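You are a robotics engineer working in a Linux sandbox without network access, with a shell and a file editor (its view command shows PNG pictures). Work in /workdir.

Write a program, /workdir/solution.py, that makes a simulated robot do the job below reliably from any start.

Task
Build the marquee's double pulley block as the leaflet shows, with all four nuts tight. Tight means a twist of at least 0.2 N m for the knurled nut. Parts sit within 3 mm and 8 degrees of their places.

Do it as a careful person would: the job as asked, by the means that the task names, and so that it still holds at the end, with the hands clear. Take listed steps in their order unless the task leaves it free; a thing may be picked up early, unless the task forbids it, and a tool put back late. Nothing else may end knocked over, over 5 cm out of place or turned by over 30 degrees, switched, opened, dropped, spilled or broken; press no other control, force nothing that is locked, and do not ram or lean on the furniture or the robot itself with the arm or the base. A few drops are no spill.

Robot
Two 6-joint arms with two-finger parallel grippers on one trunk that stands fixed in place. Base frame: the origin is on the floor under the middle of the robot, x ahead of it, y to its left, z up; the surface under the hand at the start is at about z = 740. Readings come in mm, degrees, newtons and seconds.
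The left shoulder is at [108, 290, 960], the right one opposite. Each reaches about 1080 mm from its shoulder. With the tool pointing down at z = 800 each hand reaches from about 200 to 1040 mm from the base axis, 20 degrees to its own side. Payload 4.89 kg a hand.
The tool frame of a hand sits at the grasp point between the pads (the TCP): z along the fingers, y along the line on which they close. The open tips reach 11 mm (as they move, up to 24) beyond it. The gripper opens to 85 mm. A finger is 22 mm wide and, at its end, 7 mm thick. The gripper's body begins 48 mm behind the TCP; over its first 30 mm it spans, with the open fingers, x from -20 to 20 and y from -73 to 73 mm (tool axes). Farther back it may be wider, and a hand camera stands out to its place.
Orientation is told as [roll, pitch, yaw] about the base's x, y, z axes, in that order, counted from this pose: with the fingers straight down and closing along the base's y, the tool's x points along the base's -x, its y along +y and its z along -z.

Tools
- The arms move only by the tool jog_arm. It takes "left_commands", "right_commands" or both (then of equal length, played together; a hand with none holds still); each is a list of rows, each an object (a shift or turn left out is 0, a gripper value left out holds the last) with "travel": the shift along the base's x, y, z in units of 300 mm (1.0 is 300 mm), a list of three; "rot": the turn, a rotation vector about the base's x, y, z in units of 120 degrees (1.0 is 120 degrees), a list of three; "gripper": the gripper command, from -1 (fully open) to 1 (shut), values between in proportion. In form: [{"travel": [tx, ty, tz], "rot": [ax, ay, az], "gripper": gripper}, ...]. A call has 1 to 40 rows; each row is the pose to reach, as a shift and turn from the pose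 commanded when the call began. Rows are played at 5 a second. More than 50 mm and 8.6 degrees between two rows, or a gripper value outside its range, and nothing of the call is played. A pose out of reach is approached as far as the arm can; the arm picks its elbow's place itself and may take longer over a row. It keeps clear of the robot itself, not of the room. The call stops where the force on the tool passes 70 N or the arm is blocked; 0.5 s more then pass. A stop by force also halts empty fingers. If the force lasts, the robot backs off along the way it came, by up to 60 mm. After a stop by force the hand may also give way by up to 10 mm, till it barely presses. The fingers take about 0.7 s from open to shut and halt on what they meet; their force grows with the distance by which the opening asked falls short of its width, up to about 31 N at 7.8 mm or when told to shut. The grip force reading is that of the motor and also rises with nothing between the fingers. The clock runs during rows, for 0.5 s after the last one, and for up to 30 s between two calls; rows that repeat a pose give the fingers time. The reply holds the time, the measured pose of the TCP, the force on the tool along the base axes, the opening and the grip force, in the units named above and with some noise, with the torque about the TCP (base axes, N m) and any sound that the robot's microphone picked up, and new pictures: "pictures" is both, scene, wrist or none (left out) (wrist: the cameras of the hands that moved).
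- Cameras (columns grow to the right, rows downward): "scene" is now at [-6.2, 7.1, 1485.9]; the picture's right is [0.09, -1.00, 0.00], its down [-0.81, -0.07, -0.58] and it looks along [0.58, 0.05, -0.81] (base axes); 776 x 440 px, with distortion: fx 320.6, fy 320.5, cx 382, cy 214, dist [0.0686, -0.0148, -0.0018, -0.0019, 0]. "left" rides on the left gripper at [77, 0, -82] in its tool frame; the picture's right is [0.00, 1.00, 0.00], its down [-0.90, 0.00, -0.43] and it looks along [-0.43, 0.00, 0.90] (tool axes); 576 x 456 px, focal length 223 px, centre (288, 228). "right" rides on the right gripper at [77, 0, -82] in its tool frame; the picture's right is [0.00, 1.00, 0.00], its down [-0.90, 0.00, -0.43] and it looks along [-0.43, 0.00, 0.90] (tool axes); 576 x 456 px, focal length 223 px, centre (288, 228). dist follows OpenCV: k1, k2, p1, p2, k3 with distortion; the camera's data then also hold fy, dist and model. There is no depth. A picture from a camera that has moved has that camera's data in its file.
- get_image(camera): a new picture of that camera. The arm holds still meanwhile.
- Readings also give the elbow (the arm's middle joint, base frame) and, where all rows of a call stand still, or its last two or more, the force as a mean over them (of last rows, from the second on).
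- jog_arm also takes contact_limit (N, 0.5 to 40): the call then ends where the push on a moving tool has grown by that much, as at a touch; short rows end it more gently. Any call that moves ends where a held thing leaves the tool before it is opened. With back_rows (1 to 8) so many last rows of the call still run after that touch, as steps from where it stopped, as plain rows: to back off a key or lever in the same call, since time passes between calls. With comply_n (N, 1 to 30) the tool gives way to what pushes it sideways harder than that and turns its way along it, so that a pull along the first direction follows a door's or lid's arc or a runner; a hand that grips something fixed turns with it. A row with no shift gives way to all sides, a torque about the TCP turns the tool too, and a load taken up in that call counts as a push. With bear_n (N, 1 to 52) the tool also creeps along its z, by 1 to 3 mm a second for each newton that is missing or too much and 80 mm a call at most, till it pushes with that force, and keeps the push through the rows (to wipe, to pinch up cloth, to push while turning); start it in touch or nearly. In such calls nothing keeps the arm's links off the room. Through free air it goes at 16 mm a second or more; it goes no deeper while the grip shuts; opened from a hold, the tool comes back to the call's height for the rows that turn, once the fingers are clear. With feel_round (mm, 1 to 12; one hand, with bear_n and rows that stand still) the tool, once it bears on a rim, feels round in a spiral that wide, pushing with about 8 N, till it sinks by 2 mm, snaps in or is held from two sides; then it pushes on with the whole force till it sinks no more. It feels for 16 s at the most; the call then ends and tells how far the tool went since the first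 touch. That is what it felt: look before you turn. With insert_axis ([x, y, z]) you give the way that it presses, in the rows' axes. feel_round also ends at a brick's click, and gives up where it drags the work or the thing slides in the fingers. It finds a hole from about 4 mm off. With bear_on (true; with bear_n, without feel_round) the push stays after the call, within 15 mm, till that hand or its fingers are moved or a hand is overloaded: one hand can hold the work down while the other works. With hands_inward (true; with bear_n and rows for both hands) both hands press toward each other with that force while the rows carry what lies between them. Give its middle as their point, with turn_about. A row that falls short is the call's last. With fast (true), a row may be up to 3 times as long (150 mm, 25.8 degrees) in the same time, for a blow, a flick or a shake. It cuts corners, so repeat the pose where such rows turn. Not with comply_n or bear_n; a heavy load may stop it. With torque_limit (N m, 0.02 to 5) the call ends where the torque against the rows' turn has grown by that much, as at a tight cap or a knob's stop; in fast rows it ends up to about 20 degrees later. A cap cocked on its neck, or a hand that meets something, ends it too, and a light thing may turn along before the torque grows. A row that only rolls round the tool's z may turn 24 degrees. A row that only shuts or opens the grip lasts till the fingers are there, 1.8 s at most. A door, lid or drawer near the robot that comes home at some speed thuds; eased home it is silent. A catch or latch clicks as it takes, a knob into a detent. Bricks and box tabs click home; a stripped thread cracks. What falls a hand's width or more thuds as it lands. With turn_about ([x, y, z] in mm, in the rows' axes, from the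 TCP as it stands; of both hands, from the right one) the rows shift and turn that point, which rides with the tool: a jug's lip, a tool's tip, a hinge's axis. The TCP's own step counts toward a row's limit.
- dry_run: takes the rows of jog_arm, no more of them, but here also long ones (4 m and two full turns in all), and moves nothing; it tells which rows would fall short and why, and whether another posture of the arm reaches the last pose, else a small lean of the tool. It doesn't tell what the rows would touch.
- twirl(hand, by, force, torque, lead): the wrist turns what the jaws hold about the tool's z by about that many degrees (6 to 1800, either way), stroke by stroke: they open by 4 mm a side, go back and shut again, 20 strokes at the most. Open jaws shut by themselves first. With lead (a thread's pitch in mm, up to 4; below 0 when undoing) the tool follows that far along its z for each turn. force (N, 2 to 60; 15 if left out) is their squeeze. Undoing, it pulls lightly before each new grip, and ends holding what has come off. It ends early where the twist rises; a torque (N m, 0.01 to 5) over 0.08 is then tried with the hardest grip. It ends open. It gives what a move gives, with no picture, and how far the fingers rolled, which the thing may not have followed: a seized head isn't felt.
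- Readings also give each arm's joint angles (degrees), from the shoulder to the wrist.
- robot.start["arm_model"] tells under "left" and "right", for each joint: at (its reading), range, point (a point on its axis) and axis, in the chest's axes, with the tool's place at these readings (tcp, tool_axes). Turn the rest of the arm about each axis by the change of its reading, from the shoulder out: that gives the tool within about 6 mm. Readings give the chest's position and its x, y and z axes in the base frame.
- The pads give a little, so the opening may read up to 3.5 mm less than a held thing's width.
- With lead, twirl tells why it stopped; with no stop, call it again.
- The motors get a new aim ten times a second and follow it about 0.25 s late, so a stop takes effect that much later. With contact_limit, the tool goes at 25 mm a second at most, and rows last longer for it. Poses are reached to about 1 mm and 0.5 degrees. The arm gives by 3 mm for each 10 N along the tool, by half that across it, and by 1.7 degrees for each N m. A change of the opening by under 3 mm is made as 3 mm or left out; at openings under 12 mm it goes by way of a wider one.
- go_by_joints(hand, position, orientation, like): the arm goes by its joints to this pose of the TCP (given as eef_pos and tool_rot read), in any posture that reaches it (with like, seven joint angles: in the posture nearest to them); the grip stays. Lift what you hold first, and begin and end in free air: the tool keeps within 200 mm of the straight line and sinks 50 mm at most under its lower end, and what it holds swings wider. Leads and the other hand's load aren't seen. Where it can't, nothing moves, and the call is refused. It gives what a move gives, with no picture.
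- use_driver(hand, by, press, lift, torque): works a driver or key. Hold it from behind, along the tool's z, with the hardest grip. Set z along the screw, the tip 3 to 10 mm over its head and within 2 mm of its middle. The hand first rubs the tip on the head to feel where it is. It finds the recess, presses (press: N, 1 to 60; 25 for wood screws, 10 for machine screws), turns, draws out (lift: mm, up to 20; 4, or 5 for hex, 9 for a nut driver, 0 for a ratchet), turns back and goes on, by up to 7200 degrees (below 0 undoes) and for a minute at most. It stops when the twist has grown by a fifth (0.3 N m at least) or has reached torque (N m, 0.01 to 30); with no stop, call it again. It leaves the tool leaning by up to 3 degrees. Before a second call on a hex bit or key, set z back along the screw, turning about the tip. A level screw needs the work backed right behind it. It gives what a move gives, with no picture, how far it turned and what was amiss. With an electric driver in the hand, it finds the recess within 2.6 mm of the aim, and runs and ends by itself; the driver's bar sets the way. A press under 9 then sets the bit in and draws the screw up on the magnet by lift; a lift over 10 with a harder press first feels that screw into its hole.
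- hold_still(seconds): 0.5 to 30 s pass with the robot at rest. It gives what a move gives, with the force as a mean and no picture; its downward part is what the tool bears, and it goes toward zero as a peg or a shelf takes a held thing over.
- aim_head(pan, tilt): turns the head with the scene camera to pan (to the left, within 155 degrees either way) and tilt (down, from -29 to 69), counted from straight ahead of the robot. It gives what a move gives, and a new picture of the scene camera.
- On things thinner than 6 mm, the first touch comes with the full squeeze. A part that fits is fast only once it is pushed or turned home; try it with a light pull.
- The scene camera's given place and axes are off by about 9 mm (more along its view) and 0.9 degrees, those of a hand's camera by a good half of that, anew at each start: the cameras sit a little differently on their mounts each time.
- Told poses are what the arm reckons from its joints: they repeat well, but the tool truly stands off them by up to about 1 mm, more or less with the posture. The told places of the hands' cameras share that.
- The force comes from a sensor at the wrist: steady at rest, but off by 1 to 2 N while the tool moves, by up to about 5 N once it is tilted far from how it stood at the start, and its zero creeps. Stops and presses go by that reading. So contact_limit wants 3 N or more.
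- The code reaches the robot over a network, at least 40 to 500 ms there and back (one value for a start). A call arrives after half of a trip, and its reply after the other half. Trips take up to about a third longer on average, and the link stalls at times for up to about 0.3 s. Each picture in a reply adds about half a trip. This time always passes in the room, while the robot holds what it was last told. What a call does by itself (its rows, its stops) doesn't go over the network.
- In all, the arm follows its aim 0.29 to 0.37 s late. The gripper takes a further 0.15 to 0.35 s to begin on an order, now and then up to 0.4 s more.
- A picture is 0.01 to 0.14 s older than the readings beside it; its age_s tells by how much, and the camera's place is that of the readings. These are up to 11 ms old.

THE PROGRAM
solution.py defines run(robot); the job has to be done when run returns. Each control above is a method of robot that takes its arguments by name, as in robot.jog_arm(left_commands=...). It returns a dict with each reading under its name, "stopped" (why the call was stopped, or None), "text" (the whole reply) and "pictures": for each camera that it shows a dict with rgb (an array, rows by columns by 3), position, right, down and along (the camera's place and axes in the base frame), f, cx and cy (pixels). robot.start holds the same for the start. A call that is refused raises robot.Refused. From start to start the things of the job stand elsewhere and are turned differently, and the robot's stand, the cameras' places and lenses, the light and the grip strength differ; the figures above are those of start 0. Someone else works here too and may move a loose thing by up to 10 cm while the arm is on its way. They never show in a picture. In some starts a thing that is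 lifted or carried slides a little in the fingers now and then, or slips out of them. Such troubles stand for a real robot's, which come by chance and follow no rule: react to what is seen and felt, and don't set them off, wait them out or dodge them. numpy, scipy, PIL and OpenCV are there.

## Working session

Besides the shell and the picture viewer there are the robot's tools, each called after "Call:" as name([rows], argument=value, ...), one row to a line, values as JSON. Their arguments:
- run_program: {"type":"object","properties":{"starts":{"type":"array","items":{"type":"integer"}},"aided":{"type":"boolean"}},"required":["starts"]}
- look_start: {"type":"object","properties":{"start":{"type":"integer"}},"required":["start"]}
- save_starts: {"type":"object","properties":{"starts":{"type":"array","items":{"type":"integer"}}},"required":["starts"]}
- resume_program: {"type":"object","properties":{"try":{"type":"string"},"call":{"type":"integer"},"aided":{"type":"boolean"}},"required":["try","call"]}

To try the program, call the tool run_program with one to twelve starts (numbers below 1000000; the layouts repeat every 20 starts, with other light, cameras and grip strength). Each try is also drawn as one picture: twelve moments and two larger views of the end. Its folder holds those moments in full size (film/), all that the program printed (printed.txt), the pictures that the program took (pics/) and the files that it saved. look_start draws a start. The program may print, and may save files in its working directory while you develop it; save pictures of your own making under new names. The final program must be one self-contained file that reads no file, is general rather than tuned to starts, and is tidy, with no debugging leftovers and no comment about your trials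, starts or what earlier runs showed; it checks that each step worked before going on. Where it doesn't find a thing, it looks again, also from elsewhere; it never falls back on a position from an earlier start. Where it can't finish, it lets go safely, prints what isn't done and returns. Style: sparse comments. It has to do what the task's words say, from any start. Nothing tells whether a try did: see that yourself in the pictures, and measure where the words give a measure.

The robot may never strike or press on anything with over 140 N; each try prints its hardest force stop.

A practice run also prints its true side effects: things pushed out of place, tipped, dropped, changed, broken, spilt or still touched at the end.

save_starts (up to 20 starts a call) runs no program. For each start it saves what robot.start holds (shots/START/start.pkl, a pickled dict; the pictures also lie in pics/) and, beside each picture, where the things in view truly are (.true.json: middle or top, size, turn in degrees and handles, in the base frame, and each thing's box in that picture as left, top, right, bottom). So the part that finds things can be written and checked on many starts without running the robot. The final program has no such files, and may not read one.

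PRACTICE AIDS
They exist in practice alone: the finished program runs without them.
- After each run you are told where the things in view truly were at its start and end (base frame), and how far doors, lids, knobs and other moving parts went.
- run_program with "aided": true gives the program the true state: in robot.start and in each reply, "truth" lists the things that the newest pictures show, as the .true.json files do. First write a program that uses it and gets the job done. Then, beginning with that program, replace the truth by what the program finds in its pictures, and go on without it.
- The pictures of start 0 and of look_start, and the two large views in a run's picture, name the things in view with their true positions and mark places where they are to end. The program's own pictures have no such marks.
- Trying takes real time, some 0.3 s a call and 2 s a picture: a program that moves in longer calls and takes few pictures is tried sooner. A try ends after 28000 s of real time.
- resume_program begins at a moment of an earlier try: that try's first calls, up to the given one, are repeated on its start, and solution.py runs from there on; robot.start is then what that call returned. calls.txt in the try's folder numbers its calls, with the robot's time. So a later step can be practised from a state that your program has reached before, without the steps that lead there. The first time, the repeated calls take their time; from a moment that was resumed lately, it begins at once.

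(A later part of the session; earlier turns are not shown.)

```bash
cd /workdir && cat src/a_shapes.py src/b_view.py
```

```text
"""Builds the double pulley block of the leaflet. Units: mm, degrees, N, N m."""
import copy
from functools import cached_property, lru_cache
from itertools import product

import cv2
import numpy as np
from scipy import fft, ndimage
from scipy.spatial.transform import Rotation

TABLE_Z = 740.0
BOLTS = (-55.0, 0.0, 57.0, 109.0)
BOLT_R, BOLT_TOP = 3.9, 77.0
DOWN = np.diag([-1.0, 1.0, -1.0, 1.0])
CAMERA_AT = np.array([77.0, 0.0, -82.0])
OPPONENT = np.array([[0.3, 0.5, 0.2], [1, -1, 0], [0.5, 0.5, -1]], np.float32)


# ---------------------------------------------------------------- geometry

def frame(at=(0, 0, 0), yaw=0.0, pitch=0.0, roll=0.0):
    pose = np.eye(4)
    pose[:3, :3] = Rotation.from_euler("xyz", [roll, pitch, yaw], degrees=True).as_matrix()
    pose[:3, 3] = at
    return pose


def nudge(step):
    pose = frame(step[:3])
    pose[:3, :3] = Rotation.from_rotvec(step[3:], degrees=True).as_matrix()
    return pose


def as_step(pose):
    return np.r_[pose[:3, 3], Rotation.from_matrix(pose[:3, :3]).as_rotvec(degrees=True)]


def inverse(pose):
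    return np.linalg.inv(pose)


def carry(pose, points):
    return np.asarray(points, float) @ pose[:3, :3].T + pose[:3, 3]


def raised(pose, dz):
    return frame((0, 0, dz)) @ pose


def yaw_of(pose):
    return np.degrees(np.arctan2(-pose[0, 1], pose[1, 1]))


def tilt_of(pose):
    return np.degrees(np.arccos(min(1.0, abs(pose[2, 2]))))


def apart(a, b):
    return np.linalg.norm(a[:2, 3] - b[:2, 3])


def wrap(angle):
    return (angle + 180.0) % 360.0 - 180.0


def arc(x, r, z, angles):
    """Edge samples, as rows of a point and its tangent."""
    c, s = np.cos(angles), np.sin(angles)
    return np.c_[x + r * c, r * s, z + 0 * c, -s, c, 0 * c]


def circle(x, r, z, n):
    return arc(x, r, z, np.arange(n) * 2 * np.pi / n)


def segment(a, b, n):
    a, b = np.array(a, float), np.array(b, float)
    points = a + np.linspace(0.04, 0.96, n)[:, None] * (b - a)
    return np.c_[points, np.tile((b - a) / np.linalg.norm(b - a), (n, 1))]


class Kind:
    """A flat part: the hull of some discs (x, radius) on its x axis, with holes."""

    def __init__(self, name, discs, holes, height):
        self.name, self.discs, self.holes, self.height = name, np.array(discs, float), holes, height
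        self.round = len(discs) == 1
        self.radius = self.discs[:, 1].max()
        self.span = (abs(self.discs[:, 0]) + self.discs[:, 1]).max()
        outline = [circle(0, self.radius, height, 36)] if self.round else self._outline()
        self.rims = np.vstack(outline + [circle(x, r, height, 24 if self.round else 14) for x, r in holes])

    def _outline(self):
        ends = np.linspace(-1.3, 1.3, 14)
        parts = [arc(*self.discs[0], self.height, np.pi + ends), arc(*self.discs[-1], self.height, ends)]
        for (xa, ra), (xb, rb) in zip(self.discs, self.discs[1:]):
            c = (ra - rb) / (xb - xa)
            for s in np.sqrt(1 - c * c) * np.array([1, -1]):
                parts.append(segment((xa + ra * c, ra * s, self.height), (xb + rb * c, rb * s, self.height), 20))
        return parts

    def half_width(self, x):
        return np.interp(x, *self.discs.T)

    def outside(self, points):
        """Distance of points in the part's frame from its outline, below 0 within."""
        x = np.clip(points[..., 0], self.discs[0, 0], self.discs[-1, 0])
        return np.hypot(points[..., 0] - x, points[..., 1]) - self.half_width(x)

    def face(self):
        """Points well within the top face."""
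        if self.round:
            return circle(0, (self.radius + self.holes[0][1]) / 2, self.height, 24)[:, :3]
        x = np.linspace(self.discs[0, 0] + 12, self.discs[-1, 0], 24)
        return np.c_[x, (self.half_width(x) - 6) * (-1) ** np.arange(24), self.height + 0 * x]


CHEEK_OUTLINE = [(-55, 18), (0, 31), (109, 16)]
BASE = Kind("bolted cheek", CHEEK_OUTLINE, [], 12.0)
CHEEK = Kind("drilled cheek", CHEEK_OUTLINE, [(x, 4.2) for x in BOLTS], 12.0)
PLATE = Kind("eye plate", [(-95, 20), (0, 31), (109, 16)], [(-95, 11), *zip(BOLTS, (4.4, 8.4, 8.4, 4.4))], 4.0)
SLEEVE = Kind("axle sleeve", [(0, 7.9)], [(0, 4.3)], 36.2)
LARGE = Kind("large sheave", [(0, 28)], [(0, 8.15)], 15.5)
SMALL = Kind("small sheave", [(0, 20)], [(0, 8.15)], 15.5)
SPACER = Kind("spacer", [(0, 9.95)], [(0, 4.3)], 16.7)
NUT = Kind("knurled nut", [(0, 13.1)], [(0, 4.1)], 15.0)
RINGS = (SLEEVE, LARGE, SMALL, SPACER, NUT)
# the eye plate's rest, in the frame of the plate as it lies on it
REST = (((-65, 99), (-131, 39), (-16, -10)), ((-46, -36), (-131, 39), (-16, 0)), ((70, 80), (-131, 39), (-16, 0)))


class Solid:
    def __init__(self, pose):
        self.pose = pose

    def distance(self, points):
        """Rough distance of points from the solid, below 0 within; depth gives the same in its own frame."""
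        return self.depth(carry(inverse(self.pose), points))


class Thing(Solid):
    """A part at a pose; score and share tell how well it fitted its pictures and how much of it showed."""

    def __init__(self, kind, pose, score=0.0):
        super().__init__(pose)
        self.kind, self.score, self.share = kind, score, 1.0

    def at(self, pose):
        twin = copy.copy(self)
        twin.pose = pose
        return twin

    @property
    def middle(self):
        return carry(self.pose, (self.kind.discs[[0, -1], 0].mean(), 0, self.kind.height / 2))

    def edges(self, eye):
        return self.kind.rims

    def depth(self, p):
        return np.maximum(self.kind.outside(p), np.maximum(-p[..., 2], p[..., 2] - self.kind.height))


class Ring(Thing):
    """A round part with its whole outline, so that it can be told in any attitude."""

    @classmethod
    def around(cls, kind, middle, yaw, tilt):
        return cls(kind, frame(middle, yaw, tilt) @ frame((0, 0, -kind.height / 2)))

    def edges(self, eye):
        r, top = self.kind.radius, self.kind.height
        toward, spread = np.arctan2(eye[1], eye[0]), np.arccos(r / max(r, np.hypot(*eye[:2])))
        sides = arc(0, r, 0, toward + np.array([spread, -spread]))[:2 * (spread > 0), :2]
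        rows = [segment((x, y, 0), (x, y, top), int(top / 2.5)) for x, y in sides]
        for z, height in ((0, -eye[2]), (top, eye[2] - top)):
            if height > 0.25 * np.linalg.norm(eye):
                rows += [circle(0, r, z, 28), circle(0, self.kind.holes[0][1], z, 10)]
            elif spread > 0:
                rows.append(arc(0, r, z, toward + np.linspace(-spread, spread, 14)))
        return np.vstack(rows)


class Block(Thing):
    """The bolted cheek with the parts that sit on it, their poses in its frame."""

    def __init__(self, pose, parts=()):
        super().__init__(BASE, pose)
        self.parts = list(parts)

    def edges(self, eye):
        rows = [BASE.rims] + [part.kind.rims + np.r_[part.pose[:3, 3], 0, 0, 0] for part in self.parts]
        for x in BOLTS:
            toward = np.arctan2(eye[1], eye[0] - x)
            spread = np.arccos(min(1.0, BOLT_R / np.hypot(eye[1], eye[0] - x)))
            for px, py in arc(x, BOLT_R, 0, toward + np.array([spread, -spread]))[:, :2]:
                rows += [segment((px, py, 18), (px, py, 62), 8), segment((px, py, 63), (px, py, 75), 6)]
            rows.append(arc(x, 3.2, BOLT_TOP, toward + np.pi + np.linspace(-1, 1, 6)))
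        rows = np.vstack(rows)
        return rows[self.depth(rays(rows[:, :3], eye)).min(1) > -0.3]

    def depth(self, p):
        bolts = [np.maximum(np.hypot(p[..., 0] - x, p[..., 1]) - BOLT_R, p[..., 2] - BOLT_TOP) for x in BOLTS]
        return np.min([super().depth(p)] + bolts + [part.distance(p) for part in self.parts], 0)


class Boxes(Solid):
    def __init__(self, pose, limits):
        super().__init__(pose)
        self.limits = np.array(limits, float)

    def depth(self, p):
        return np.min([np.maximum(box[:, 0] - p, p - box[:, 1]).max(-1) for box in self.limits], 0)


class Leaflet(Solid):
    """A tent card whose front foot runs along its y axis."""

    def __init__(self, pose, half_width):
        super().__init__(pose)
        self.half_width = half_width

    def depth(self, p):
        return np.max([0.42 * p[..., 2] - 0.91 * p[..., 0], abs(p[..., 1]) - self.half_width, p[..., 2] - 280], 0)


def rays(points, eye):
    ways = (eye - points) / np.linalg.norm(eye - points, axis=1, keepdims=True)
    return points[:, None] + ways[:, None] * np.arange(2.0, 110.0, 2.5)[:, None]


def tip_reach(width):
    """How far the finger tips stand beyond the TCP at this opening."""
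    return np.sqrt(57.15 ** 2 - (width / 2 - 5.5) ** 2) - 32.6


def box_skin(limits, step):
    axes = [np.linspace(low, high, int((high - low) / step) + 2) for low, high in limits]
    grid = np.stack(np.meshgrid(*axes, indexing="ij"), -1)
    skin = np.ones(grid.shape[:3], bool)
    skin[1:-1, 1:-1, :-1] = False
    return grid[skin]


def hand_boxes(width):
    """The fingers, body, camera and wrist at this opening, in the tool frame."""
    y, tip = width / 2, tip_reach(width)
    finger = [((-11, 11), (y, y + 8), (tip - 18, tip)), ((-11, 11), (y, y + 16), (tip - 38, tip - 18)),
              ((-18, 18), (y, y + 30), (-48, tip - 38))]
    return finger + [(x, (-high, -low), z) for x, (low, high), z in finger] + [
        ((-38, 38), (-73, 73), (-110, -48)), ((38, 102), (-25, 25), (-110, -62)), ((-48, 48), (-48, 48), (-280, -110))]


@lru_cache
def hand_points(width):
    return np.vstack([box_skin(box, 6 if box[2][0] > -60 else 18) for box in hand_boxes(width)])


def clearance(tool, width, solids, most):
    points = carry(tool, hand_points(width))
    return min([most] + [s.distance(points).min() for s in solids if s.distance(tool[:3, 3]) < 200])


# ---------------------------------------------------------------- pictures

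class View:
    """A picture of a hand camera. Its pose follows the arm's present camera mount."""

    def __init__(self, arm, picture):
        self.arm, self.tool, self.width = arm, arm.pose.copy(), arm.width
        self.load = arm.held and arm.held.at(arm.pose @ arm.held.pose)
        self.told = frame(carry(self.tool, CAMERA_AT))
        axes = np.array([picture["right"], picture["down"], picture["along"]]).T
        self.told[:3, :3] = Rotation.from_matrix(axes).as_matrix()
        self.f = picture["f"]
        self.centre = np.array([picture["cx"], picture["cy"]]) - 0.5
        self.rgb = cv2.GaussianBlur(np.asarray(picture["rgb"], np.float32), (0, 0), 0.7)
        self.colour = self.rgb @ OPPONENT.T
        self.clear = self._beside_hand()
        r, g, b = self.rgb[self.clear > 0].T
        green = (g > 1.08 * r) & (g > 1.08 * b)
        self.table = np.percentile(np.c_[r, g, b][green], 60, axis=0) if green.sum() > 500 else np.array([85, 120, 85.])

    @property
    def pose(self):
        return self.told @ self.arm.mount

    def project(self, points):
        p = carry(inverse(self.pose), points)
        return p[..., :2] / np.maximum(p[..., 2:], 1.0) * self.f + self.centre

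    def _beside_hand(self):
        clear = np.zeros(self.rgb.shape[:2], np.uint8)
        clear[1:-1, 1:-1] = 1
        y, tip = self.width / 2, tip_reach(self.width)
        pad = [(11, y, tip), (11, y + 8, tip), (11, y, tip - 40), (8, y + 14, tip - 20), (8, y + 14, tip - 40)]
        link = [(14, y + 2, tip - 38), (14, y + 28, tip - 46), (20, 8, -64), (14, 73, -55), (20, y + 2, tip - 46)]
        body = [(10, 0, -48), (10, 73, -48), (40, 0, -80), (40, 73, -80)]
        for corners in (pad, link, body):
            for side in (1, -1):
                points = np.vstack([np.array(corners) * (sx, side, 1) for sx in (1, -1)])
                outline = cv2.convexHull(self.project(carry(self.tool, points)).round().astype(np.int32))
                cv2.fillConvexPoly(clear, outline, 0)
        return cv2.erode(clear, np.ones((5, 5), np.uint8))

    @staticmethod
    def read(image, pixels, how=cv2.INTER_LINEAR):
        grid = np.clip(pixels, -9, 9999).astype(np.float32)
        if grid.ndim == 2:
            return cv2.remap(image, grid[None], None, how)[0]
        return cv2.remap(image, grid, None, how)

    def shows(self, points):
        return self.read(self.clear, self.project(points), cv2.INTER_NEAREST) > 0

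    def tint(self, points):
        """Brightness, redness and blueness at these points, as logarithms over the table's."""
        r, g, b = np.moveaxis(np.log((self.read(self.rgb, self.project(points)) + 4) / (self.table + 4)), -1, 0)
        return np.stack([g, r - g, b - g], -1)

    def edge_field(self, grid):
        plan = self.read(self.colour, self.project(grid))
        return edge_ways(plan) * ndimage.minimum_filter(self.shows(grid), 3)

    @cached_property
    def ways(self):
        return np.pad(edge_ways(self.colour) * self.clear, 60).astype(np.complex64)

    def likeness(self, thing, within=0):
        """How well a thing's edges match the picture, for each shift of up to so many rows and columns."""
        rows = thing.edges(carry(inverse(thing.pose), self.pose[:3, 3]))
        pixels = self.project(carry(thing.pose, rows[:, :3]))
        along = (self.project(carry(thing.pose, rows[:, :3] + 0.1 * rows[:, 3:])) - pixels) @ (1j, 1) + 1e-9
        windows = np.lib.stride_tricks.sliding_window_view(self.ways, (2 * within + 1,) * 2)
        i, j = np.clip(pixels[:, ::-1].round() + 60 - within, 0, np.array(windows.shape[:2]) - 1).astype(int).T
        return np.tensordot(-(along.conj() / along).astype(np.complex64), windows[i, j], 1).real / len(rows)


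def edge_ways(image):
    """Edge directions, as doubled angles of a length up to 1."""
    gx = cv2.Sobel(image, -1, 0, 1, scale=0.125)
    gy = cv2.Sobel(image, -1, 1, 0, scale=0.125)
    floor = 1.0 + 0.025 * cv2.blur(image[..., 0], (5, 5))
    return ((gx + 1j * gy) ** 2).sum(-1) / ((gx * gx + gy * gy).sum(-1) + floor ** 2)


def level_grid(centre, half, z, cell):
    steps = np.arange(-int(half / cell), int(half / cell) + 1) * cell
    x, y = np.meshgrid(centre[0] + steps, centre[1] + steps, indexing="ij")
    return np.stack([x, y, z + 0 * x], -1)


def match(view, kind, centre, reach, foot, yaws=None, most=6):
    """The best matches of a level part's edges within reach of a point, its foot at that height."""
    cell = 0.8 if kind.radius < 15 else 1.2 if kind.round else 3.0
    border = int(kind.span / cell) + 2
    grid = level_grid(centre, reach + border * cell, foot + kind.height, cell)
    size = (fft.next_fast_len(len(grid)),) * 2
    spectrum = fft.fft2(view.edge_field(grid).astype(np.complex64), size)
    if yaws is None:
        yaws = [0.0] if kind.round else np.arange(0.0, 360.0, 4.0)
    scores = []
    for yaw in yaws:
        spots = (carry(frame(yaw=yaw), kind.rims[:, :3])[:, :2] / cell).round().astype(int)
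        ways = -((kind.rims[:, 3] + 1j * kind.rims[:, 4]) * np.exp(1j * np.radians(yaw))) ** 2
        template = np.zeros(size, np.complex64)
        np.add.at(template, tuple(spots.T), ways / len(ways))
        score = fft.ifft2(spectrum * fft.fft2(template).conj()).real
        scores.append(score[border:len(grid) - border, border:len(grid) - border])
    best, turn = np.max(scores, 0), np.argmax(scores, 0)
    peaks = np.argwhere((best == ndimage.maximum_filter(best, int(2 * kind.radius / cell))) & (best > 0.2))
    peaks = sorted(map(tuple, peaks), key=lambda p: -best[p])[:most]
    return [Thing(kind, frame((*grid[i + border, j + border, :2], foot), yaws[turn[i, j]]), best[i, j])
            for i, j in peaks]


class Trace:
    """The edges of a thing as measured in one view, sought within some pixels of where they should be."""

    def __init__(self, view, thing, within, others=()):
        self.view, self.thing, self.within = view, thing, within
        eye = view.pose[:3, 3]
        rows = thing.edges(carry(inverse(thing.pose), eye))
        points, tangents = carry(thing.pose, rows[:, :3]), rows[:, 3:] @ thing.pose[:3, :3].T
        shown = view.shows(points)
        if view.load and thing.kind is not view.load.kind:
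            others = [*others, view.load]
        for other in others:
            shown &= other.distance(rays(points, eye)).min(1) > -0.3
        self.share = shown.mean()
        if not shown.any():
            shown[0] = True
        points, tangents = points[shown], tangents[shown]
        pixels = view.project(points)
        along = view.project(points + 0.1 * tangents) - pixels
        along /= np.linalg.norm(along, axis=1, keepdims=True) + 1e-9
        self.normals = np.c_[-along[:, 1], along[:, 0]]
        steps = np.arange(-within - 1, within + 1.01, 0.5)
        line = pixels[:, None] + steps[:, None] * self.normals[:, None]
        profile = sum(view.read(view.colour, line + k * along[:, None], cv2.INTER_CUBIC) for k in (-0.7, 0, 0.7)) / 3
        slope = np.linalg.norm(profile[:, 2:] - profile[:, :-2], axis=2)
        steps, middle = steps[2:-2], slope[:, 1:-1]
        peaks = middle * ((middle >= slope[:, :-2]) & (middle > slope[:, 2:]))
        i, k = np.arange(len(points)), (np.sqrt(peaks) * np.exp(-0.6 * (steps / within) ** 2)).argmax(1)
        a, b, c = slope[i, k], slope[i, k + 1], slope[i, k + 2]
        offset = steps[k] + np.clip(0.25 * (a - c) / np.minimum(a - 2 * b + c, -1e-6), -0.5, 0.5)
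        floor = 1.0 + 0.02 * abs(profile[..., 0]).mean(1)
        self.weights = np.clip(peaks[i, k] / floor / 2 - 0.5, 0, 1) * (self.share > 0)
        self.found = pixels + offset[:, None] * self.normals
        self.points = carry(inverse(thing.pose), points)

    def misses(self):
        return ((self.found - self.view.project(carry(self.thing.pose, self.points))) * self.normals).sum(1)

    def quality(self):
        return np.mean((abs(self.misses()) < 0.9) & (self.weights > 0.1))

    def slopes(self):
        """How the edges shift in the picture with a nudge of the thing, and with one of the camera."""
        to_camera = inverse(self.view.pose) @ self.thing.pose
        p = carry(to_camera, self.points)
        depth = np.maximum(p[:, 2:], 1.0)
        g = np.c_[self.normals, -(self.normals * p[:, :2] / depth).sum(1)] * self.view.f / depth
        h = g @ to_camera[:3, :3]
        return np.c_[h, np.radians(np.cross(self.points, h))], -np.c_[g, np.radians(np.cross(p, g))]

    def trust(self, misses):
        return self.weights / (1 + (4 * misses / self.within) ** 2) / (0.4 * self.within) ** 2


LYING = (30, 30, 0.5, 0.05, 0.05, 20)
STANDING = (30, 30, 0.05, 0.01, 0.01, 0.01)
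LOOSE = (30, 30, 20, 15, 15, 20)
WIDE = (7, 5, 4, 3, 2, 1.5, 1.5)
NARROW = (2, 1.5, 1.5)


def refine(thing, views, freedom, others=(), ranges=(4, 3, 2, 1.5, 1.5)):
    """A copy of the thing fitted to the edges; freedom is the spread allowed along and about its axes."""
    fitted = thing.at(thing.pose)
    stiffness = 1 / np.square(np.array(freedom, float))
    for within in ranges:
        traces = [Trace(view, fitted, within, others) for view in views]
        for _ in range(2):
            lhs, rhs = np.diag(stiffness), -stiffness * as_step(inverse(thing.pose) @ fitted.pose)
            for trace in traces:
                misses, slopes = trace.misses(), trace.slopes()[0]
                weighted = slopes.T * trace.trust(misses)
                lhs, rhs = lhs + weighted @ slopes, rhs + weighted @ misses
            fitted.pose = fitted.pose @ nudge(np.linalg.solve(lhs, rhs))
    fitted.share = max(trace.share for trace in traces)
    fitted.score = np.average([t.quality() for t in traces], weights=[t.share + 1e-6 for t in traces])
    return fitted
```

```bash
cd /workdir && cat src/c_find.py src/d_bench.py; cat t11.py; cat t10.py; cat off.py; cat st.py; cat lg; ls runs
```

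```text
# ---------------------------------------------------------------- finding things

def coloured_like(view, thing):
    points = carry(thing.pose, thing.kind.face())
    points = points[view.shows(points)]
    if len(points) < 6:
        return False
    bright, red, blue = view.tint(points).T
    grey = (red > 0.08) & (red < 0.45) & (blue > -0.02)
    wood = (red > 0.42) & (red < 0.85) & (blue > -0.45) & (blue < 0.1)
    fits = {SLEEVE: grey & (bright > -0.4), SPACER: grey & (bright < -0.08), LARGE: grey & (bright > -0.15),
            SMALL: (red > 0.62) & (blue > -0.1), PLATE: grey, BASE: wood, CHEEK: wood,
            NUT: (red > 0.12) & (red < 0.8) & (blue < -0.3 + 1.6 * np.maximum(bright, 0))}
    return fits[thing.kind].mean() > 0.65


def has_hole(view, ring):
    face = np.median(view.tint(carry(ring.pose, ring.kind.face())), 0)
    change = view.tint(carry(ring.pose, [[0, 0, ring.kind.height]]))[0] - face
    return change[0] < -0.3 or change[1] < -0.1


def covers(view, thing, ring):
    """Whether the ring's middle shows where the other thing does."""
    top, eye = carry(ring.pose, (0, 0, ring.kind.height)), view.pose[:3, 3]
    ray = top + np.arange(-60.0, 100.0, 1.5)[:, None] * (eye - top) / np.linalg.norm(eye - top)
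    return thing.distance(ray).min() < 0.5


def seek(view, kind, centre, reach, foot, yaws=None, most=6):
    """The parts of one kind that a view shows near a point, best first."""
    found = []
    for rough in match(view, kind, centre, reach, foot, yaws, most):
        if rough.score < (0.5 if kind.round else 0.35) or not coloured_like(view, rough):
            continue
        if kind.round:
            thing = refine(rough, [view], STANDING, ranges=NARROW)
            good = has_hole(view, thing) and thing.score > 0.3 and thing.score + rough.score > 1.3
        else:
            start, freedom = (Block(rough.pose), (30, 30, 8, 0.5, 0.5, 20)) if kind is BASE else (rough, LOOSE)
            thing = refine(start, [view], freedom, ranges=WIDE)
            good = thing.score > 0.7 and thing.share > 0.5
        if good:
            thing.score = (thing.score + rough.score) / 2 if kind.round else thing.score
            found.append(thing)
    return sorted(found, key=lambda t: -t.score)


def spot_all(view):
    eye, table = view.pose[:3, 3], view.arm.table
    reach = 1.15 * (eye[2] - table)
    centre = eye[:2] + 0.6 * reach * view.pose[:2, 2]
    found = [t for kind in (BASE, CHEEK, PLATE) + RINGS
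             for t in seek(view, kind, centre, reach, table + 10 * (kind is PLATE), most=14 if kind.round else 4)]
    kept = []
    for thing in sorted(found, key=lambda t: -t.score - 0.01 * t.kind.radius - (not t.kind.round) - (t.kind is BASE)):
        if not any(covers(view, other, thing) for other in kept):
            kept.append(thing)
    return kept


def rest_height(kind, tilt):
    """The height of a tilted ring's middle over its lowest point."""
    return kind.radius * abs(np.sin(np.radians(tilt))) + kind.height / 2 * abs(np.cos(np.radians(tilt)))


def guess_rings(view, kind, point, feet):
    """The best guesses from one view at a ring that lies near a point in any attitude."""
    guesses, within = [], 22
    for tilt, count in ((0, 1), (18, 8), (36, 12), (60, 16), (90, 18)):
        for yaw, foot in product(np.arange(count) * (180 if tilt == 90 else 360) / count, feet):
            ring = Ring.around(kind, (*point[:2], view.arm.table + foot + rest_height(kind, tilt)), yaw, tilt)
            scores = view.likeness(ring, within)
            shift = np.array(np.unravel_index(scores.argmax(), scores.shape))[::-1] - within
            scale = carry(inverse(view.pose), ring.middle)[2] / view.f
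            guesses.append(Ring(kind, frame(view.pose[:3, :2] @ shift * scale) @ ring.pose, scores.max()))
    return sorted(guesses, key=lambda ring: -ring.score)[:6]


def settle(ring, views, solids):
    """Fits a guess to the views and lays it squarely on its end or side where it nearly lies so."""
    kind, table = ring.kind, views[0].arm.table
    ring = refine(ring, views, (5, 5, 5, 10, 10, 0.01), solids, (3, 2, 1.5, 1.5))
    axis = ring.pose[:3, 2] * np.copysign(1, ring.pose[2, 2])
    middle, tilt = ring.middle, tilt_of(ring.pose)
    for square, slack in ((0, 5), (90, 14)):
        if abs(tilt - square) < slack and abs(middle[2] - table - rest_height(kind, square)) < 2.5:
            tilt, middle[2] = square, table + rest_height(kind, square)
    ring.pose = Ring.around(kind, middle, np.degrees(np.arctan2(axis[1], axis[0])), tilt).pose
    sunk = middle[2] - rest_height(kind, tilt) < table - 2.5 or any(s.distance(middle) < 4 for s in solids)
    ring.score *= not sunk and ring.share > 0.6
    return ring


def hunt(views, kind, points, feet, solids):
    """The ring near one of the points, its lowest point at about one of these heights, that fits all views best."""
    guesses = []
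    for view in views:
        own = [ring for point in points for ring in guess_rings(view, kind, point, feet)]
        own = [ring for ring in own if all(s.distance(ring.middle) > 0 for s in solids)]
        for ring in sorted(own, key=lambda r: -r.score)[:20]:
            ray = (ring.middle - view.pose[:3, 3]) / np.linalg.norm(ring.middle - view.pose[:3, 3])
            slid = [ring.at(frame(depth * ray) @ ring.pose) for depth in range(-10, 11, 2)]
            for each in slid:
                each.score = np.mean([other.likeness(each) for other in views])
            guesses.append(max(slid, key=lambda r: r.score))
    fits = [settle(ring, views, [s for s in solids if s.distance(ring.middle) < 70])
            for ring in sorted(guesses, key=lambda r: -r.score)[:8]]
    return max(fits, key=lambda r: r.score + bool(r.score) * np.mean([view.likeness(r) for view in views]), default=None)


def gather(sightings, within):
    """Groups (view, thing) pairs that are of the same part."""
    groups = []
    for view, thing in sorted(sightings, key=lambda s: -s[1].score):
        near = [g for g in groups if g[0][1].kind is thing.kind and apart(g[0][1].pose, thing.pose) < within]
        if near:
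            min(near, key=lambda g: apart(g[0][1].pose, thing.pose)).append((view, thing))
        else:
            groups.append([(view, thing)])
    return groups


def calibrate(arm, views, sightings):
    """Fits the camera's mount, the table's height and the parts' places to all the views at once."""
    groups = [g for g in gather(sightings, 24) if len(g) > 1]
    things = [copy.copy(g[0][1]) for g in groups]
    traces = [[Trace(view, seen, 1.5) for view, seen in g] for g in groups]
    for thing, own in zip(things, traces):
        for trace in own:
            trace.thing = thing
    first = 7 + 3 * len(views)
    size = first + 6 * len(things)
    shifts = np.zeros(3 * len(views))
    steadiness = np.repeat([16.0 if tilt_of(view.tool) < 3 else 2.0 for view in views], 3)
    for within in (60, 30, 12, 6, 3, 2, 1.5, 1.5, 1.5):
        if within <= 3:
            traces = [[Trace(t.view, t.thing, within) for t in own] for own in traces]
        lhs, rhs = np.eye(size) * 1e-2, np.zeros(size)

        def add(columns, slopes, misses, weights):
            lhs[np.ix_(columns, columns)] += (slopes.T * weights) @ slopes
            rhs[columns] += (slopes.T * weights) @ misses

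        add(np.arange(7), np.eye(7), -np.r_[as_step(arm.mount), arm.table - TABLE_Z], [0.04] * 3 + [2] * 4)
        add(np.r_[7:first], np.eye(len(shifts)), -shifts, steadiness)
        for i, (thing, own) in enumerate(zip(things, traces)):
            at = first + 6 * i
            for trace in own:
                misses, (by_thing, by_camera) = trace.misses(), trace.slopes()
                j = 7 + 3 * views.index(trace.view)
                add(np.r_[at:at + 6, 0:6, j:j + 3], np.c_[by_thing, by_camera, by_camera[:, :3]], misses,
                    0.2 * trace.trust(misses))
            if thing.kind.round or thing.kind is BASE:
                add([at + 2, 6], np.array([[1.0, -1.0]]), [arm.table - thing.pose[2, 3]], 10.0)
                add(np.r_[at + 3:at + 6], np.eye(3), [-np.degrees(thing.pose[2, 1]), np.degrees(thing.pose[2, 0]), 0],
                    [400, 400, 1e4 * thing.kind.round])
        step = np.linalg.solve(lhs, rhs)
        arm.mount, arm.table = arm.mount @ nudge(step[:6]), arm.table + step[6]
        shifts += step[7:first]
        for view, change in zip(views, step[7:first].reshape(-1, 3)):
            view.told = view.told @ frame(change)
        for thing, change in zip(things, step[first:].reshape(-1, 6)):
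            thing.pose = thing.pose @ nudge(change)
    for thing, own in zip(things, traces):
        thing.score = sum(trace.quality() > 0.7 for trace in own)
    return [thing for thing in things if thing.score >= 2]


# ---------------------------------------------------------------- the table and what is on it

def is_bare(tint):
    return (abs(tint[..., 1]) < 0.11) & (abs(tint[..., 2] + 0.03) < 0.14)


def is_gone(view, thing):
    points = carry(thing.pose, thing.kind.face())
    return np.mean(view.shows(points) & is_bare(view.tint(points))) > 0.75


class Floor:
    """A map of where the table has been seen bare."""
    CELL = 4.0

    def __init__(self):
        self.grid = level_grid((600, 0), 800, TABLE_Z, self.CELL)[70:-70]
        self.bare = np.zeros(self.grid.shape[:2], bool)
        self.white = self.bare.copy()

    def add(self, view):
        eye = view.pose[:3, 3]
        steep = np.linalg.norm(self.grid[..., :2] - eye[:2], axis=-1) < 1.7 * (eye[2] - TABLE_Z)
        shown, tint = steep & view.shows(self.grid), view.tint(self.grid)
        self.bare |= ndimage.binary_opening(shown & is_bare(tint))
        self.white |= shown & (tint[..., 0] > -0.1) & (abs(tint[..., 1] - 0.28) < 0.17) & (tint[..., 2] > 0.05)

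    def lookup(self, layer, points):
        cells = (points - self.grid[0, 0])[..., :2] / self.CELL
        return ndimage.map_coordinates(layer, np.moveaxis(cells, -1, 0), order=0)

    def leaflet(self):
        """The leaflet, from the longest straight border of bare table with white beyond it; or None."""
        card = self.white & ~self.bare
        border = self.grid[:-2][self.bare[:-2] & (card[1:-1] | card[2:])]
        best = (0, 0.0, None)
        for yaw in np.arange(-60.0, 60.0, 0.5):
            turned = carry(frame(yaw=-yaw), border)
            counts, limits = np.histogram(turned[:, 0], np.arange(0.0, 1300.0, 2.0))
            counts = np.convolve(counts, np.ones(5), "same")
            if counts.max() > best[0]:
                best = (counts.max(), yaw, turned[abs(turned[:, 0] - limits[counts.argmax()] - 1) < 6])
        count, yaw, foot = best
        if count < 60:
            return None
        low, high = foot[:, 1].min(), foot[:, 1].max()
        unseen = max(0.0, 420 - (high - low))
        pose = frame(yaw=yaw) @ frame((foot[:, 0].mean() + 3, (low + high) / 2, TABLE_Z))
        return Leaflet(pose, (high - low) / 2 + unseen + 5)

    def free_places(self, kind, solids, wish, yaws, margin):
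        """Poses for a part with a margin of free table round it, the nearest to a point first."""
        free = ndimage.binary_fill_holes(self.bare)
        for solid in solids:
            for height in (3, 18):
                free &= solid.distance(self.grid + (0, 0, height)) > 1
        room = ndimage.distance_transform_edt(np.pad(free, 1))[1:-1, 1:-1] * self.CELL
        spots = self.grid[::4, ::4][room[::4, ::4] > kind.radius + margin]
        spine = np.linspace(kind.discs[0, 0], kind.discs[-1, 0], 8)
        for at in spots[np.argsort(np.linalg.norm(spots[:, :2] - wish[:2], axis=1))]:
            for yaw in yaws:
                points = carry(frame(at, yaw), np.outer(spine, (1, 0, 0)))
                if (self.lookup(room, points) > kind.half_width(spine) + margin).all():
                    yield frame(at, yaw)


class Bench:
    """What is known to stand on the table."""

    def __init__(self):
        self.floor, self.loose = Floor(), []
        self.block = self.rack = self.leaflet = None

    def solids(self, but=None):
        return [s for s in [self.block, self.rack, self.leaflet] + self.loose if s and s is not but]

    def all_of(self, kind):
        return [thing for thing in self.loose if thing.kind is kind]

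    def forget(self, thing):
        self.loose = [other for other in self.loose if other is not thing]

    def enter(self, seen, view=None):
        middle = carry(seen.pose, (0, 0, seen.kind.height / 2))
        if self.leaflet and self.leaflet.distance(middle) < 0:
            return
        if seen.kind is BASE:
            self.block = self.block or seen
            return
        if self.block and not seen.kind.round and apart(self.block.pose, seen.pose) < 45:
            return
        same = [t for t in self.all_of(seen.kind) if not seen.kind.round or apart(t.pose, seen.pose) < 15]
        if same:
            same[0].pose = seen.pose
        elif not seen.kind.round or not any(covers(view, s, seen) if view else s.distance(middle) < 0
                                            for s in self.solids()):
            self.loose.append(seen)
        if seen.kind is PLATE and not self.rack and seen.pose[2, 3] > TABLE_Z + 8:
            self.rack = Boxes(frame((*seen.pose[:2, 3], TABLE_Z + 16), yaw_of(seen.pose)), REST)

    def update(self, view):
        self.floor.add(view)
        self.loose = [thing for thing in self.loose if not is_gone(view, thing)]
        for seen in spot_all(view):
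            if not any(covers(view, other, seen) for other in (self.block, view.load) if other):
                self.enter(seen, view)

    def strangers(self, view):
        """Places where the table was bare and a view now shows something that isn't known."""
        eye = view.pose[:3, 3]
        grid = level_grid(eye, 1.2 * (eye[2] - TABLE_Z), TABLE_Z, 2.5)
        odd = view.shows(grid) & ~is_bare(view.tint(grid)) & (self.floor.lookup(self.floor.bare, grid) > 0)
        for solid in self.solids():
            near = odd & (solid.distance(grid) < 100)
            odd[near] = solid.distance(rays(grid[near], eye)).min(1) > 3
        labels, count = ndimage.label(ndimage.binary_opening(odd, np.ones((2, 2))))
        patches = [grid[labels == i + 1] for i in range(count)]
        return [patch.mean(0) + 0.04 * (eye - patch.mean(0)) for patch in patches if len(patch) > 11]

    def locate_block(self, views, maybe=None):
        """Fits the block to the views, seeking it afresh if it has been moved. Tells whether it was found.

        maybe is a part that may already be on it."""
        table, stacks = views[0].arm.table, [self.block.parts]
        if maybe and not maybe.kind.round:
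            stacks.insert(0, self.block.parts + [maybe])

        def guesses():
            for parts in stacks:
                yield self.block.pose, parts
            for parts in stacks:
                top = [p for p in [Thing(BASE, np.eye(4))] + parts if not p.kind.round][-1]
                for rough in match(views[0], top.kind, self.block.pose[:2, 3], 150, table + top.pose[2, 3], most=3):
                    yield rough.pose, parts

        for guess, parts in guesses():
            fit = refine(Block(frame((*guess[:2, 3], table), yaw_of(guess)), parts), views, LYING, ranges=WIDE)
            log("block", fit.pose[:3, 3], yaw_of(fit.pose), "q", fit.score, fit.share)  # DEV
            if fit.score > 0.6 and fit.share > 0.25:
                self.block.pose = fit.pose
                return True
        return False


from off import *
import time
for run,ns,at in (('011_37',[60,62,64,66,68,70,72,74,92,94,96,98,100,102,104,112,120,122,129,131],(824,219)),('012_24',range(39,75),(477,329))):
    V=run_views(run,list(ns));t=time.time();near=[]
    for n,v in V.items():
        S=v.bench.strangers(v);print(n,[p[:2].round() for p in S],end=' | ')
        near+=[(np.linalg.norm(v.pose[:2,3]-at),n,p) for p in S if np.linalg.norm(p[:2]-at)<25]
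    print('\nt/view',(time.time()-t)/len(V));near.sort(key=lambda x:x[0]);views=[V[n] for _,n,_ in near[:3]]
    for k in (SLEEVE,SPACER,NUT):
        t=time.time();r=hunt(views,k,[near[0][2]],(0,14),views[0].bench.solids())
        print(k.name,[n for _,n,_ in near[:3]],r.middle,yaw_of(r.pose),tilt_of(r.pose),r.score,r.share,[float(v.likeness(r)[0,0].round(2)) for v in views],time.time()-t)
from off import *
import off
class Full(Thing):
    def edges(self, eye):
        r, hole, top = self.kind.radius, self.kind.holes[0][1], self.kind.height
        toward = np.arctan2(eye[1], eye[0])
        spread = np.arccos(min(1.0, r / np.hypot(*eye[:2])))
        rows = [segment((x, y, 0), (x, y, top), int(top / 2.5)) for x, y in arc(0, r, 0, toward + np.array([spread, -spread]))[:, :2]]
        rows += [circle(0, r, top, 28), arc(0, r, 0, toward + np.linspace(-spread, spread, 14))]
        if self.hole: rows.append(circle(0, hole, top, 14))
        return np.vstack(rows)
def gap(view,block,part,cls,hole=True,play=0.01):
    seat=block.pose@part.pose;p=cls(part.kind,part.pose);p.hole=hole
    fit=max((refine(p.at(raised(seat,g)),[view],(play,play,3,.01,.01,.01),[block],(3,2,1.5)) for g in ((0,3,6,9) if part.kind is NUT else (0,))),key=lambda f:f.score)
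    return fit.score,fit.pose[2,3]-seat[2,3],coloured_like(view,fit)
res=[]
for run in ['012_21','012_26','012_28','012_33','012_35','011_30','011_24','008_20']:
    V=run_views(run)
    for n,v in V.items():
        B=v.bench.block
        if not B or v.load or len(B.parts)>=16 or abs(v.tool[2,3]-870)>3:continue
        k,bolt,z=STEPS[len(B.parts)];part=Thing(k,frame((BOLTS[bolt],0,z)))
        if not k.round or apart(B.pose@part.pose,v.tool)>10:continue
        fit=refine(B,[v],LYING,ranges=WIDE)
        if fit.score<.6:continue
        cases=[(part,None)]
        if len(B.parts)<15:
            k2,b2,z2=STEPS[len(B.parts)+1]
            if k2.round:cases.append((Thing(k2,frame((BOLTS[b2],0,z2))),False))
        L=open('runs/'+run.replace('_','_start')+'/log.txt').read();pre=L[:L.index(f'#{n} pic')];
        head=pre[pre.rindex('====='):].split('\n')[0];present='SEAT' in pre[pre.index(head):]
        for p,t in cases:
            res.append((run,n,p.kind.name,present if t is None else t,gap(v,fit,p,Thing),gap(v,fit,p,Full),gap(v,fit,p,Full,False,0.3)))
pickle.dump(res,open('/tmp/gap.pkl','wb'))
for k in RINGS:
    for j,name in ((4,'top'),(5,'full'),(6,'full-nohole-play')):
        P=np.array([r[j] for r in res if r[2]==k.name and r[3]]);N=np.array([r[j] for r in res if r[2]==k.name and not r[3]])
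        print(k.name,name,len(P),len(N),'P',np.sort(P[:,0])[:4],'gap',P[:,1].min().round(1),P[:,1].max().round(1),'col',P[:,2].mean().round(2),'N',np.sort(N[:,0])[-4:],N[:,2].mean().round(2))
import glob,pickle,sys
def log(*a):print(*[round(float(x),2) if isinstance(x,float) else x for x in a])
exec(''.join(open(f).read() for f in sorted(glob.glob('/workdir/src/*.py'))))
from tr import truth
from mont import mont
np.set_printoptions(suppress=True,precision=2,linewidth=200)
KINDS={k.name:k for k in RINGS+(BASE,CHEEK,PLATE)}
class FA:
    def __init__(s,name):s.name=name;s.mount=np.eye(4);s.table=740.;s.held=None
def mkview(arm,r):
    n=arm.name;a=r[n+'_tool_rot'];arm.pose=frame(r[n+'_eef_pos'],a[2],a[1],a[0])@DOWN;arm.width=r[n+'_grip_width']
    v=View(arm,r['pictures'][n]);v.raw=r['pictures'][n]['rgb'];return v
def oldview(arm,f):
    d=pickle.load(open(f,'rb'));arm.pose=frame(d['p']);arm.pose[:3,:3]=d['R'];arm.width=d['w']
    v=View(arm,d['r']['pictures'][arm.name]);v.raw=d['r']['pictures'][arm.name]['rgb'];return v
def true_things(st):
    out=[]
    for t in truth(st%20):
        k=KINDS[t['name']];M=frame((*t['centre'][:2],756 if k is PLATE else 740),t['yaw'])
        if not k.round:M=M@frame((-5 if k is PLATE else -26,0,0))
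        out.append(Thing(k,M))
    return out
def draw(v,things,s=2,label=True):
    im=cv2.resize(v.raw,None,fx=s,fy=s,interpolation=cv2.INTER_CUBIC)
    for t in things:
        u=(v.project(carry(t.pose,t.edges(carry(inverse(t.pose),v.pose[:3,3]))[:,:3]))+.5)*s-.5
        for p in u.round().astype(int):
            if 0<=p[0]<im.shape[1] and 0<=p[1]<im.shape[0]:im[p[1],p[0]]=(0,255,255)
        if label:cv2.putText(im,f'{t.kind.name[:6]} {t.score:.2f}',tuple(int(a) for a in np.clip(u[0],-999,9999)),0,.4,(255,255,0))
    return im
import json,os
def load_calls(d):
    f=open(d+'/calls.pkl','rb');out=[]
    while True:
        try:out.append(pickle.load(f))
        except EOFError:return out
def mkbench(st):
    b=Bench();T=lambda t:Thing(KINDS[t[0]],t[1])
    b.loose=[T(t) for t in st['loose']]
    if st['block']:b.block=Block(st['block'][0]);b.block.parts=[T(t) for t in st['block'][1]]
    if st['rack'] is not None:b.rack=Boxes(st['rack'],REST)
    if st['leaflet']:b.leaflet=Leaflet(*st['leaflet'])
    b.floor.bare=np.unpackbits(st['bare'])[:b.floor.bare.size].reshape(b.floor.bare.shape)>0
    return b
def run_views(d,only=None):
    """views of a try by call number"""
    if not os.path.isdir(d):d=glob.glob('/workdir/runs/'+d.replace('_','_start'))[0]
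    files=[f for f in sorted(glob.glob(d+'/pics/*.png'),key=lambda f:int(os.path.basename(f).split('_')[0])) if not os.path.basename(f).startswith('000')]
    V={};last=None
    calls=load_calls(d)
    files=files[len(files)-sum(c[1]=='get_image' for c in calls):]
    for n,name,kw,r in calls:
        if name=='get_image':
            f=files.pop(0)
            if kw['camera']=='scene' or last is None or only and n not in only:continue
            p=json.load(open(f[:-3]+'json'));p['rgb']=cv2.imread(f)[...,::-1].copy()
            a=FA(kw['camera']);st=r['state'];a.mount,a.table,h=st['arms'][a.name];a.held=h and Thing(KINDS[h[0]],h[1])
            V[n]=mkview(a,dict(last,pictures={kw['camera']:p}));V[n].bench=mkbench(st)
        elif 'left_eef_pos' in r:last=r
    return V
def crop(v,things,at,half=70,s=4):
    im=draw(v,things,s,False);u=((v.project(np.array(at,float))+.5)*s).astype(int);h=half*s
    im=np.pad(im,((h,h),(h,h),(0,0)));u=np.clip(u,0,[576*s,456*s]);return im[u[1]:u[1]+2*h,u[0]:u[0]+2*h]
# per run: in-hand shifts, seat errors, probes, troubles
import glob,re,sys,numpy as np
for r in sorted(glob.glob('runs/'+sys.argv[1]+'_*')):
    L=open(r+'/log.txt').read().split('\n');out=[];k=0;seat=[];pr=[];tr=[];n=0;t=''
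    for l in L:
        if l.startswith('  #'):
            n=l.split()[0];t=l.split()[1] if 's/' in l.split()[1] else t
        if l.startswith('====='):k=0;
        if l.startswith('held'):
            k+=1
            if k==2:
                v=np.array(re.findall(r'\[([^\]]*)\]',l)[1].split(),float);out.append(round(float(np.linalg.norm(v[:3])),1))
        if l.startswith('SEAT'):seat.append(round(float(l.split()[-1]),1))
        if l.startswith('PROBE'):pr.append(round(float(l.split(']')[1].split()[0])))
        if l.startswith('TROUBLE'):tr.append(n+l[7:70])
    print(r[5:],n,t,'shift',max(out+[0]),'seat',max(seat+[0]),''.join('X' if p>3.5 else '.' for p in pr),*['\n   '+x for x in tr[:8]])
#!/bin/bash
# lg run from to : compact log
sed "s/ (.bolted.*//; s/ (.knurled.*//; s/{'[^}]*} //; s/jog //; s/array//g; s/np.float64//g; s/np.int64//g; s/  */ /g; s/stopped in row/STOP/; s/(left hand)//; s/(right hand)//" /workdir/runs/${1/_/_start}/log.txt | awk -v a=${2:-0} -v b=${3:-99999} '/^ #/{n=substr($1,2)+0} n>=a&&n<=b' | cut -c1-${4:-170}
002_start7
003_start0
004_start0
004_start1
004_start15
004_start17
004_start4
004_start6
005_start9
006_start20
006_start23
007_start20
007_start23
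008_start20
008_start23
009_start20
010_start20
011_start21
011_start24
011_start26
011_start28
011_start30
011_start33
011_start35
011_start37
012_start21
012_start24
012_start26
012_start28
012_start33
012_start35
013_start35
```

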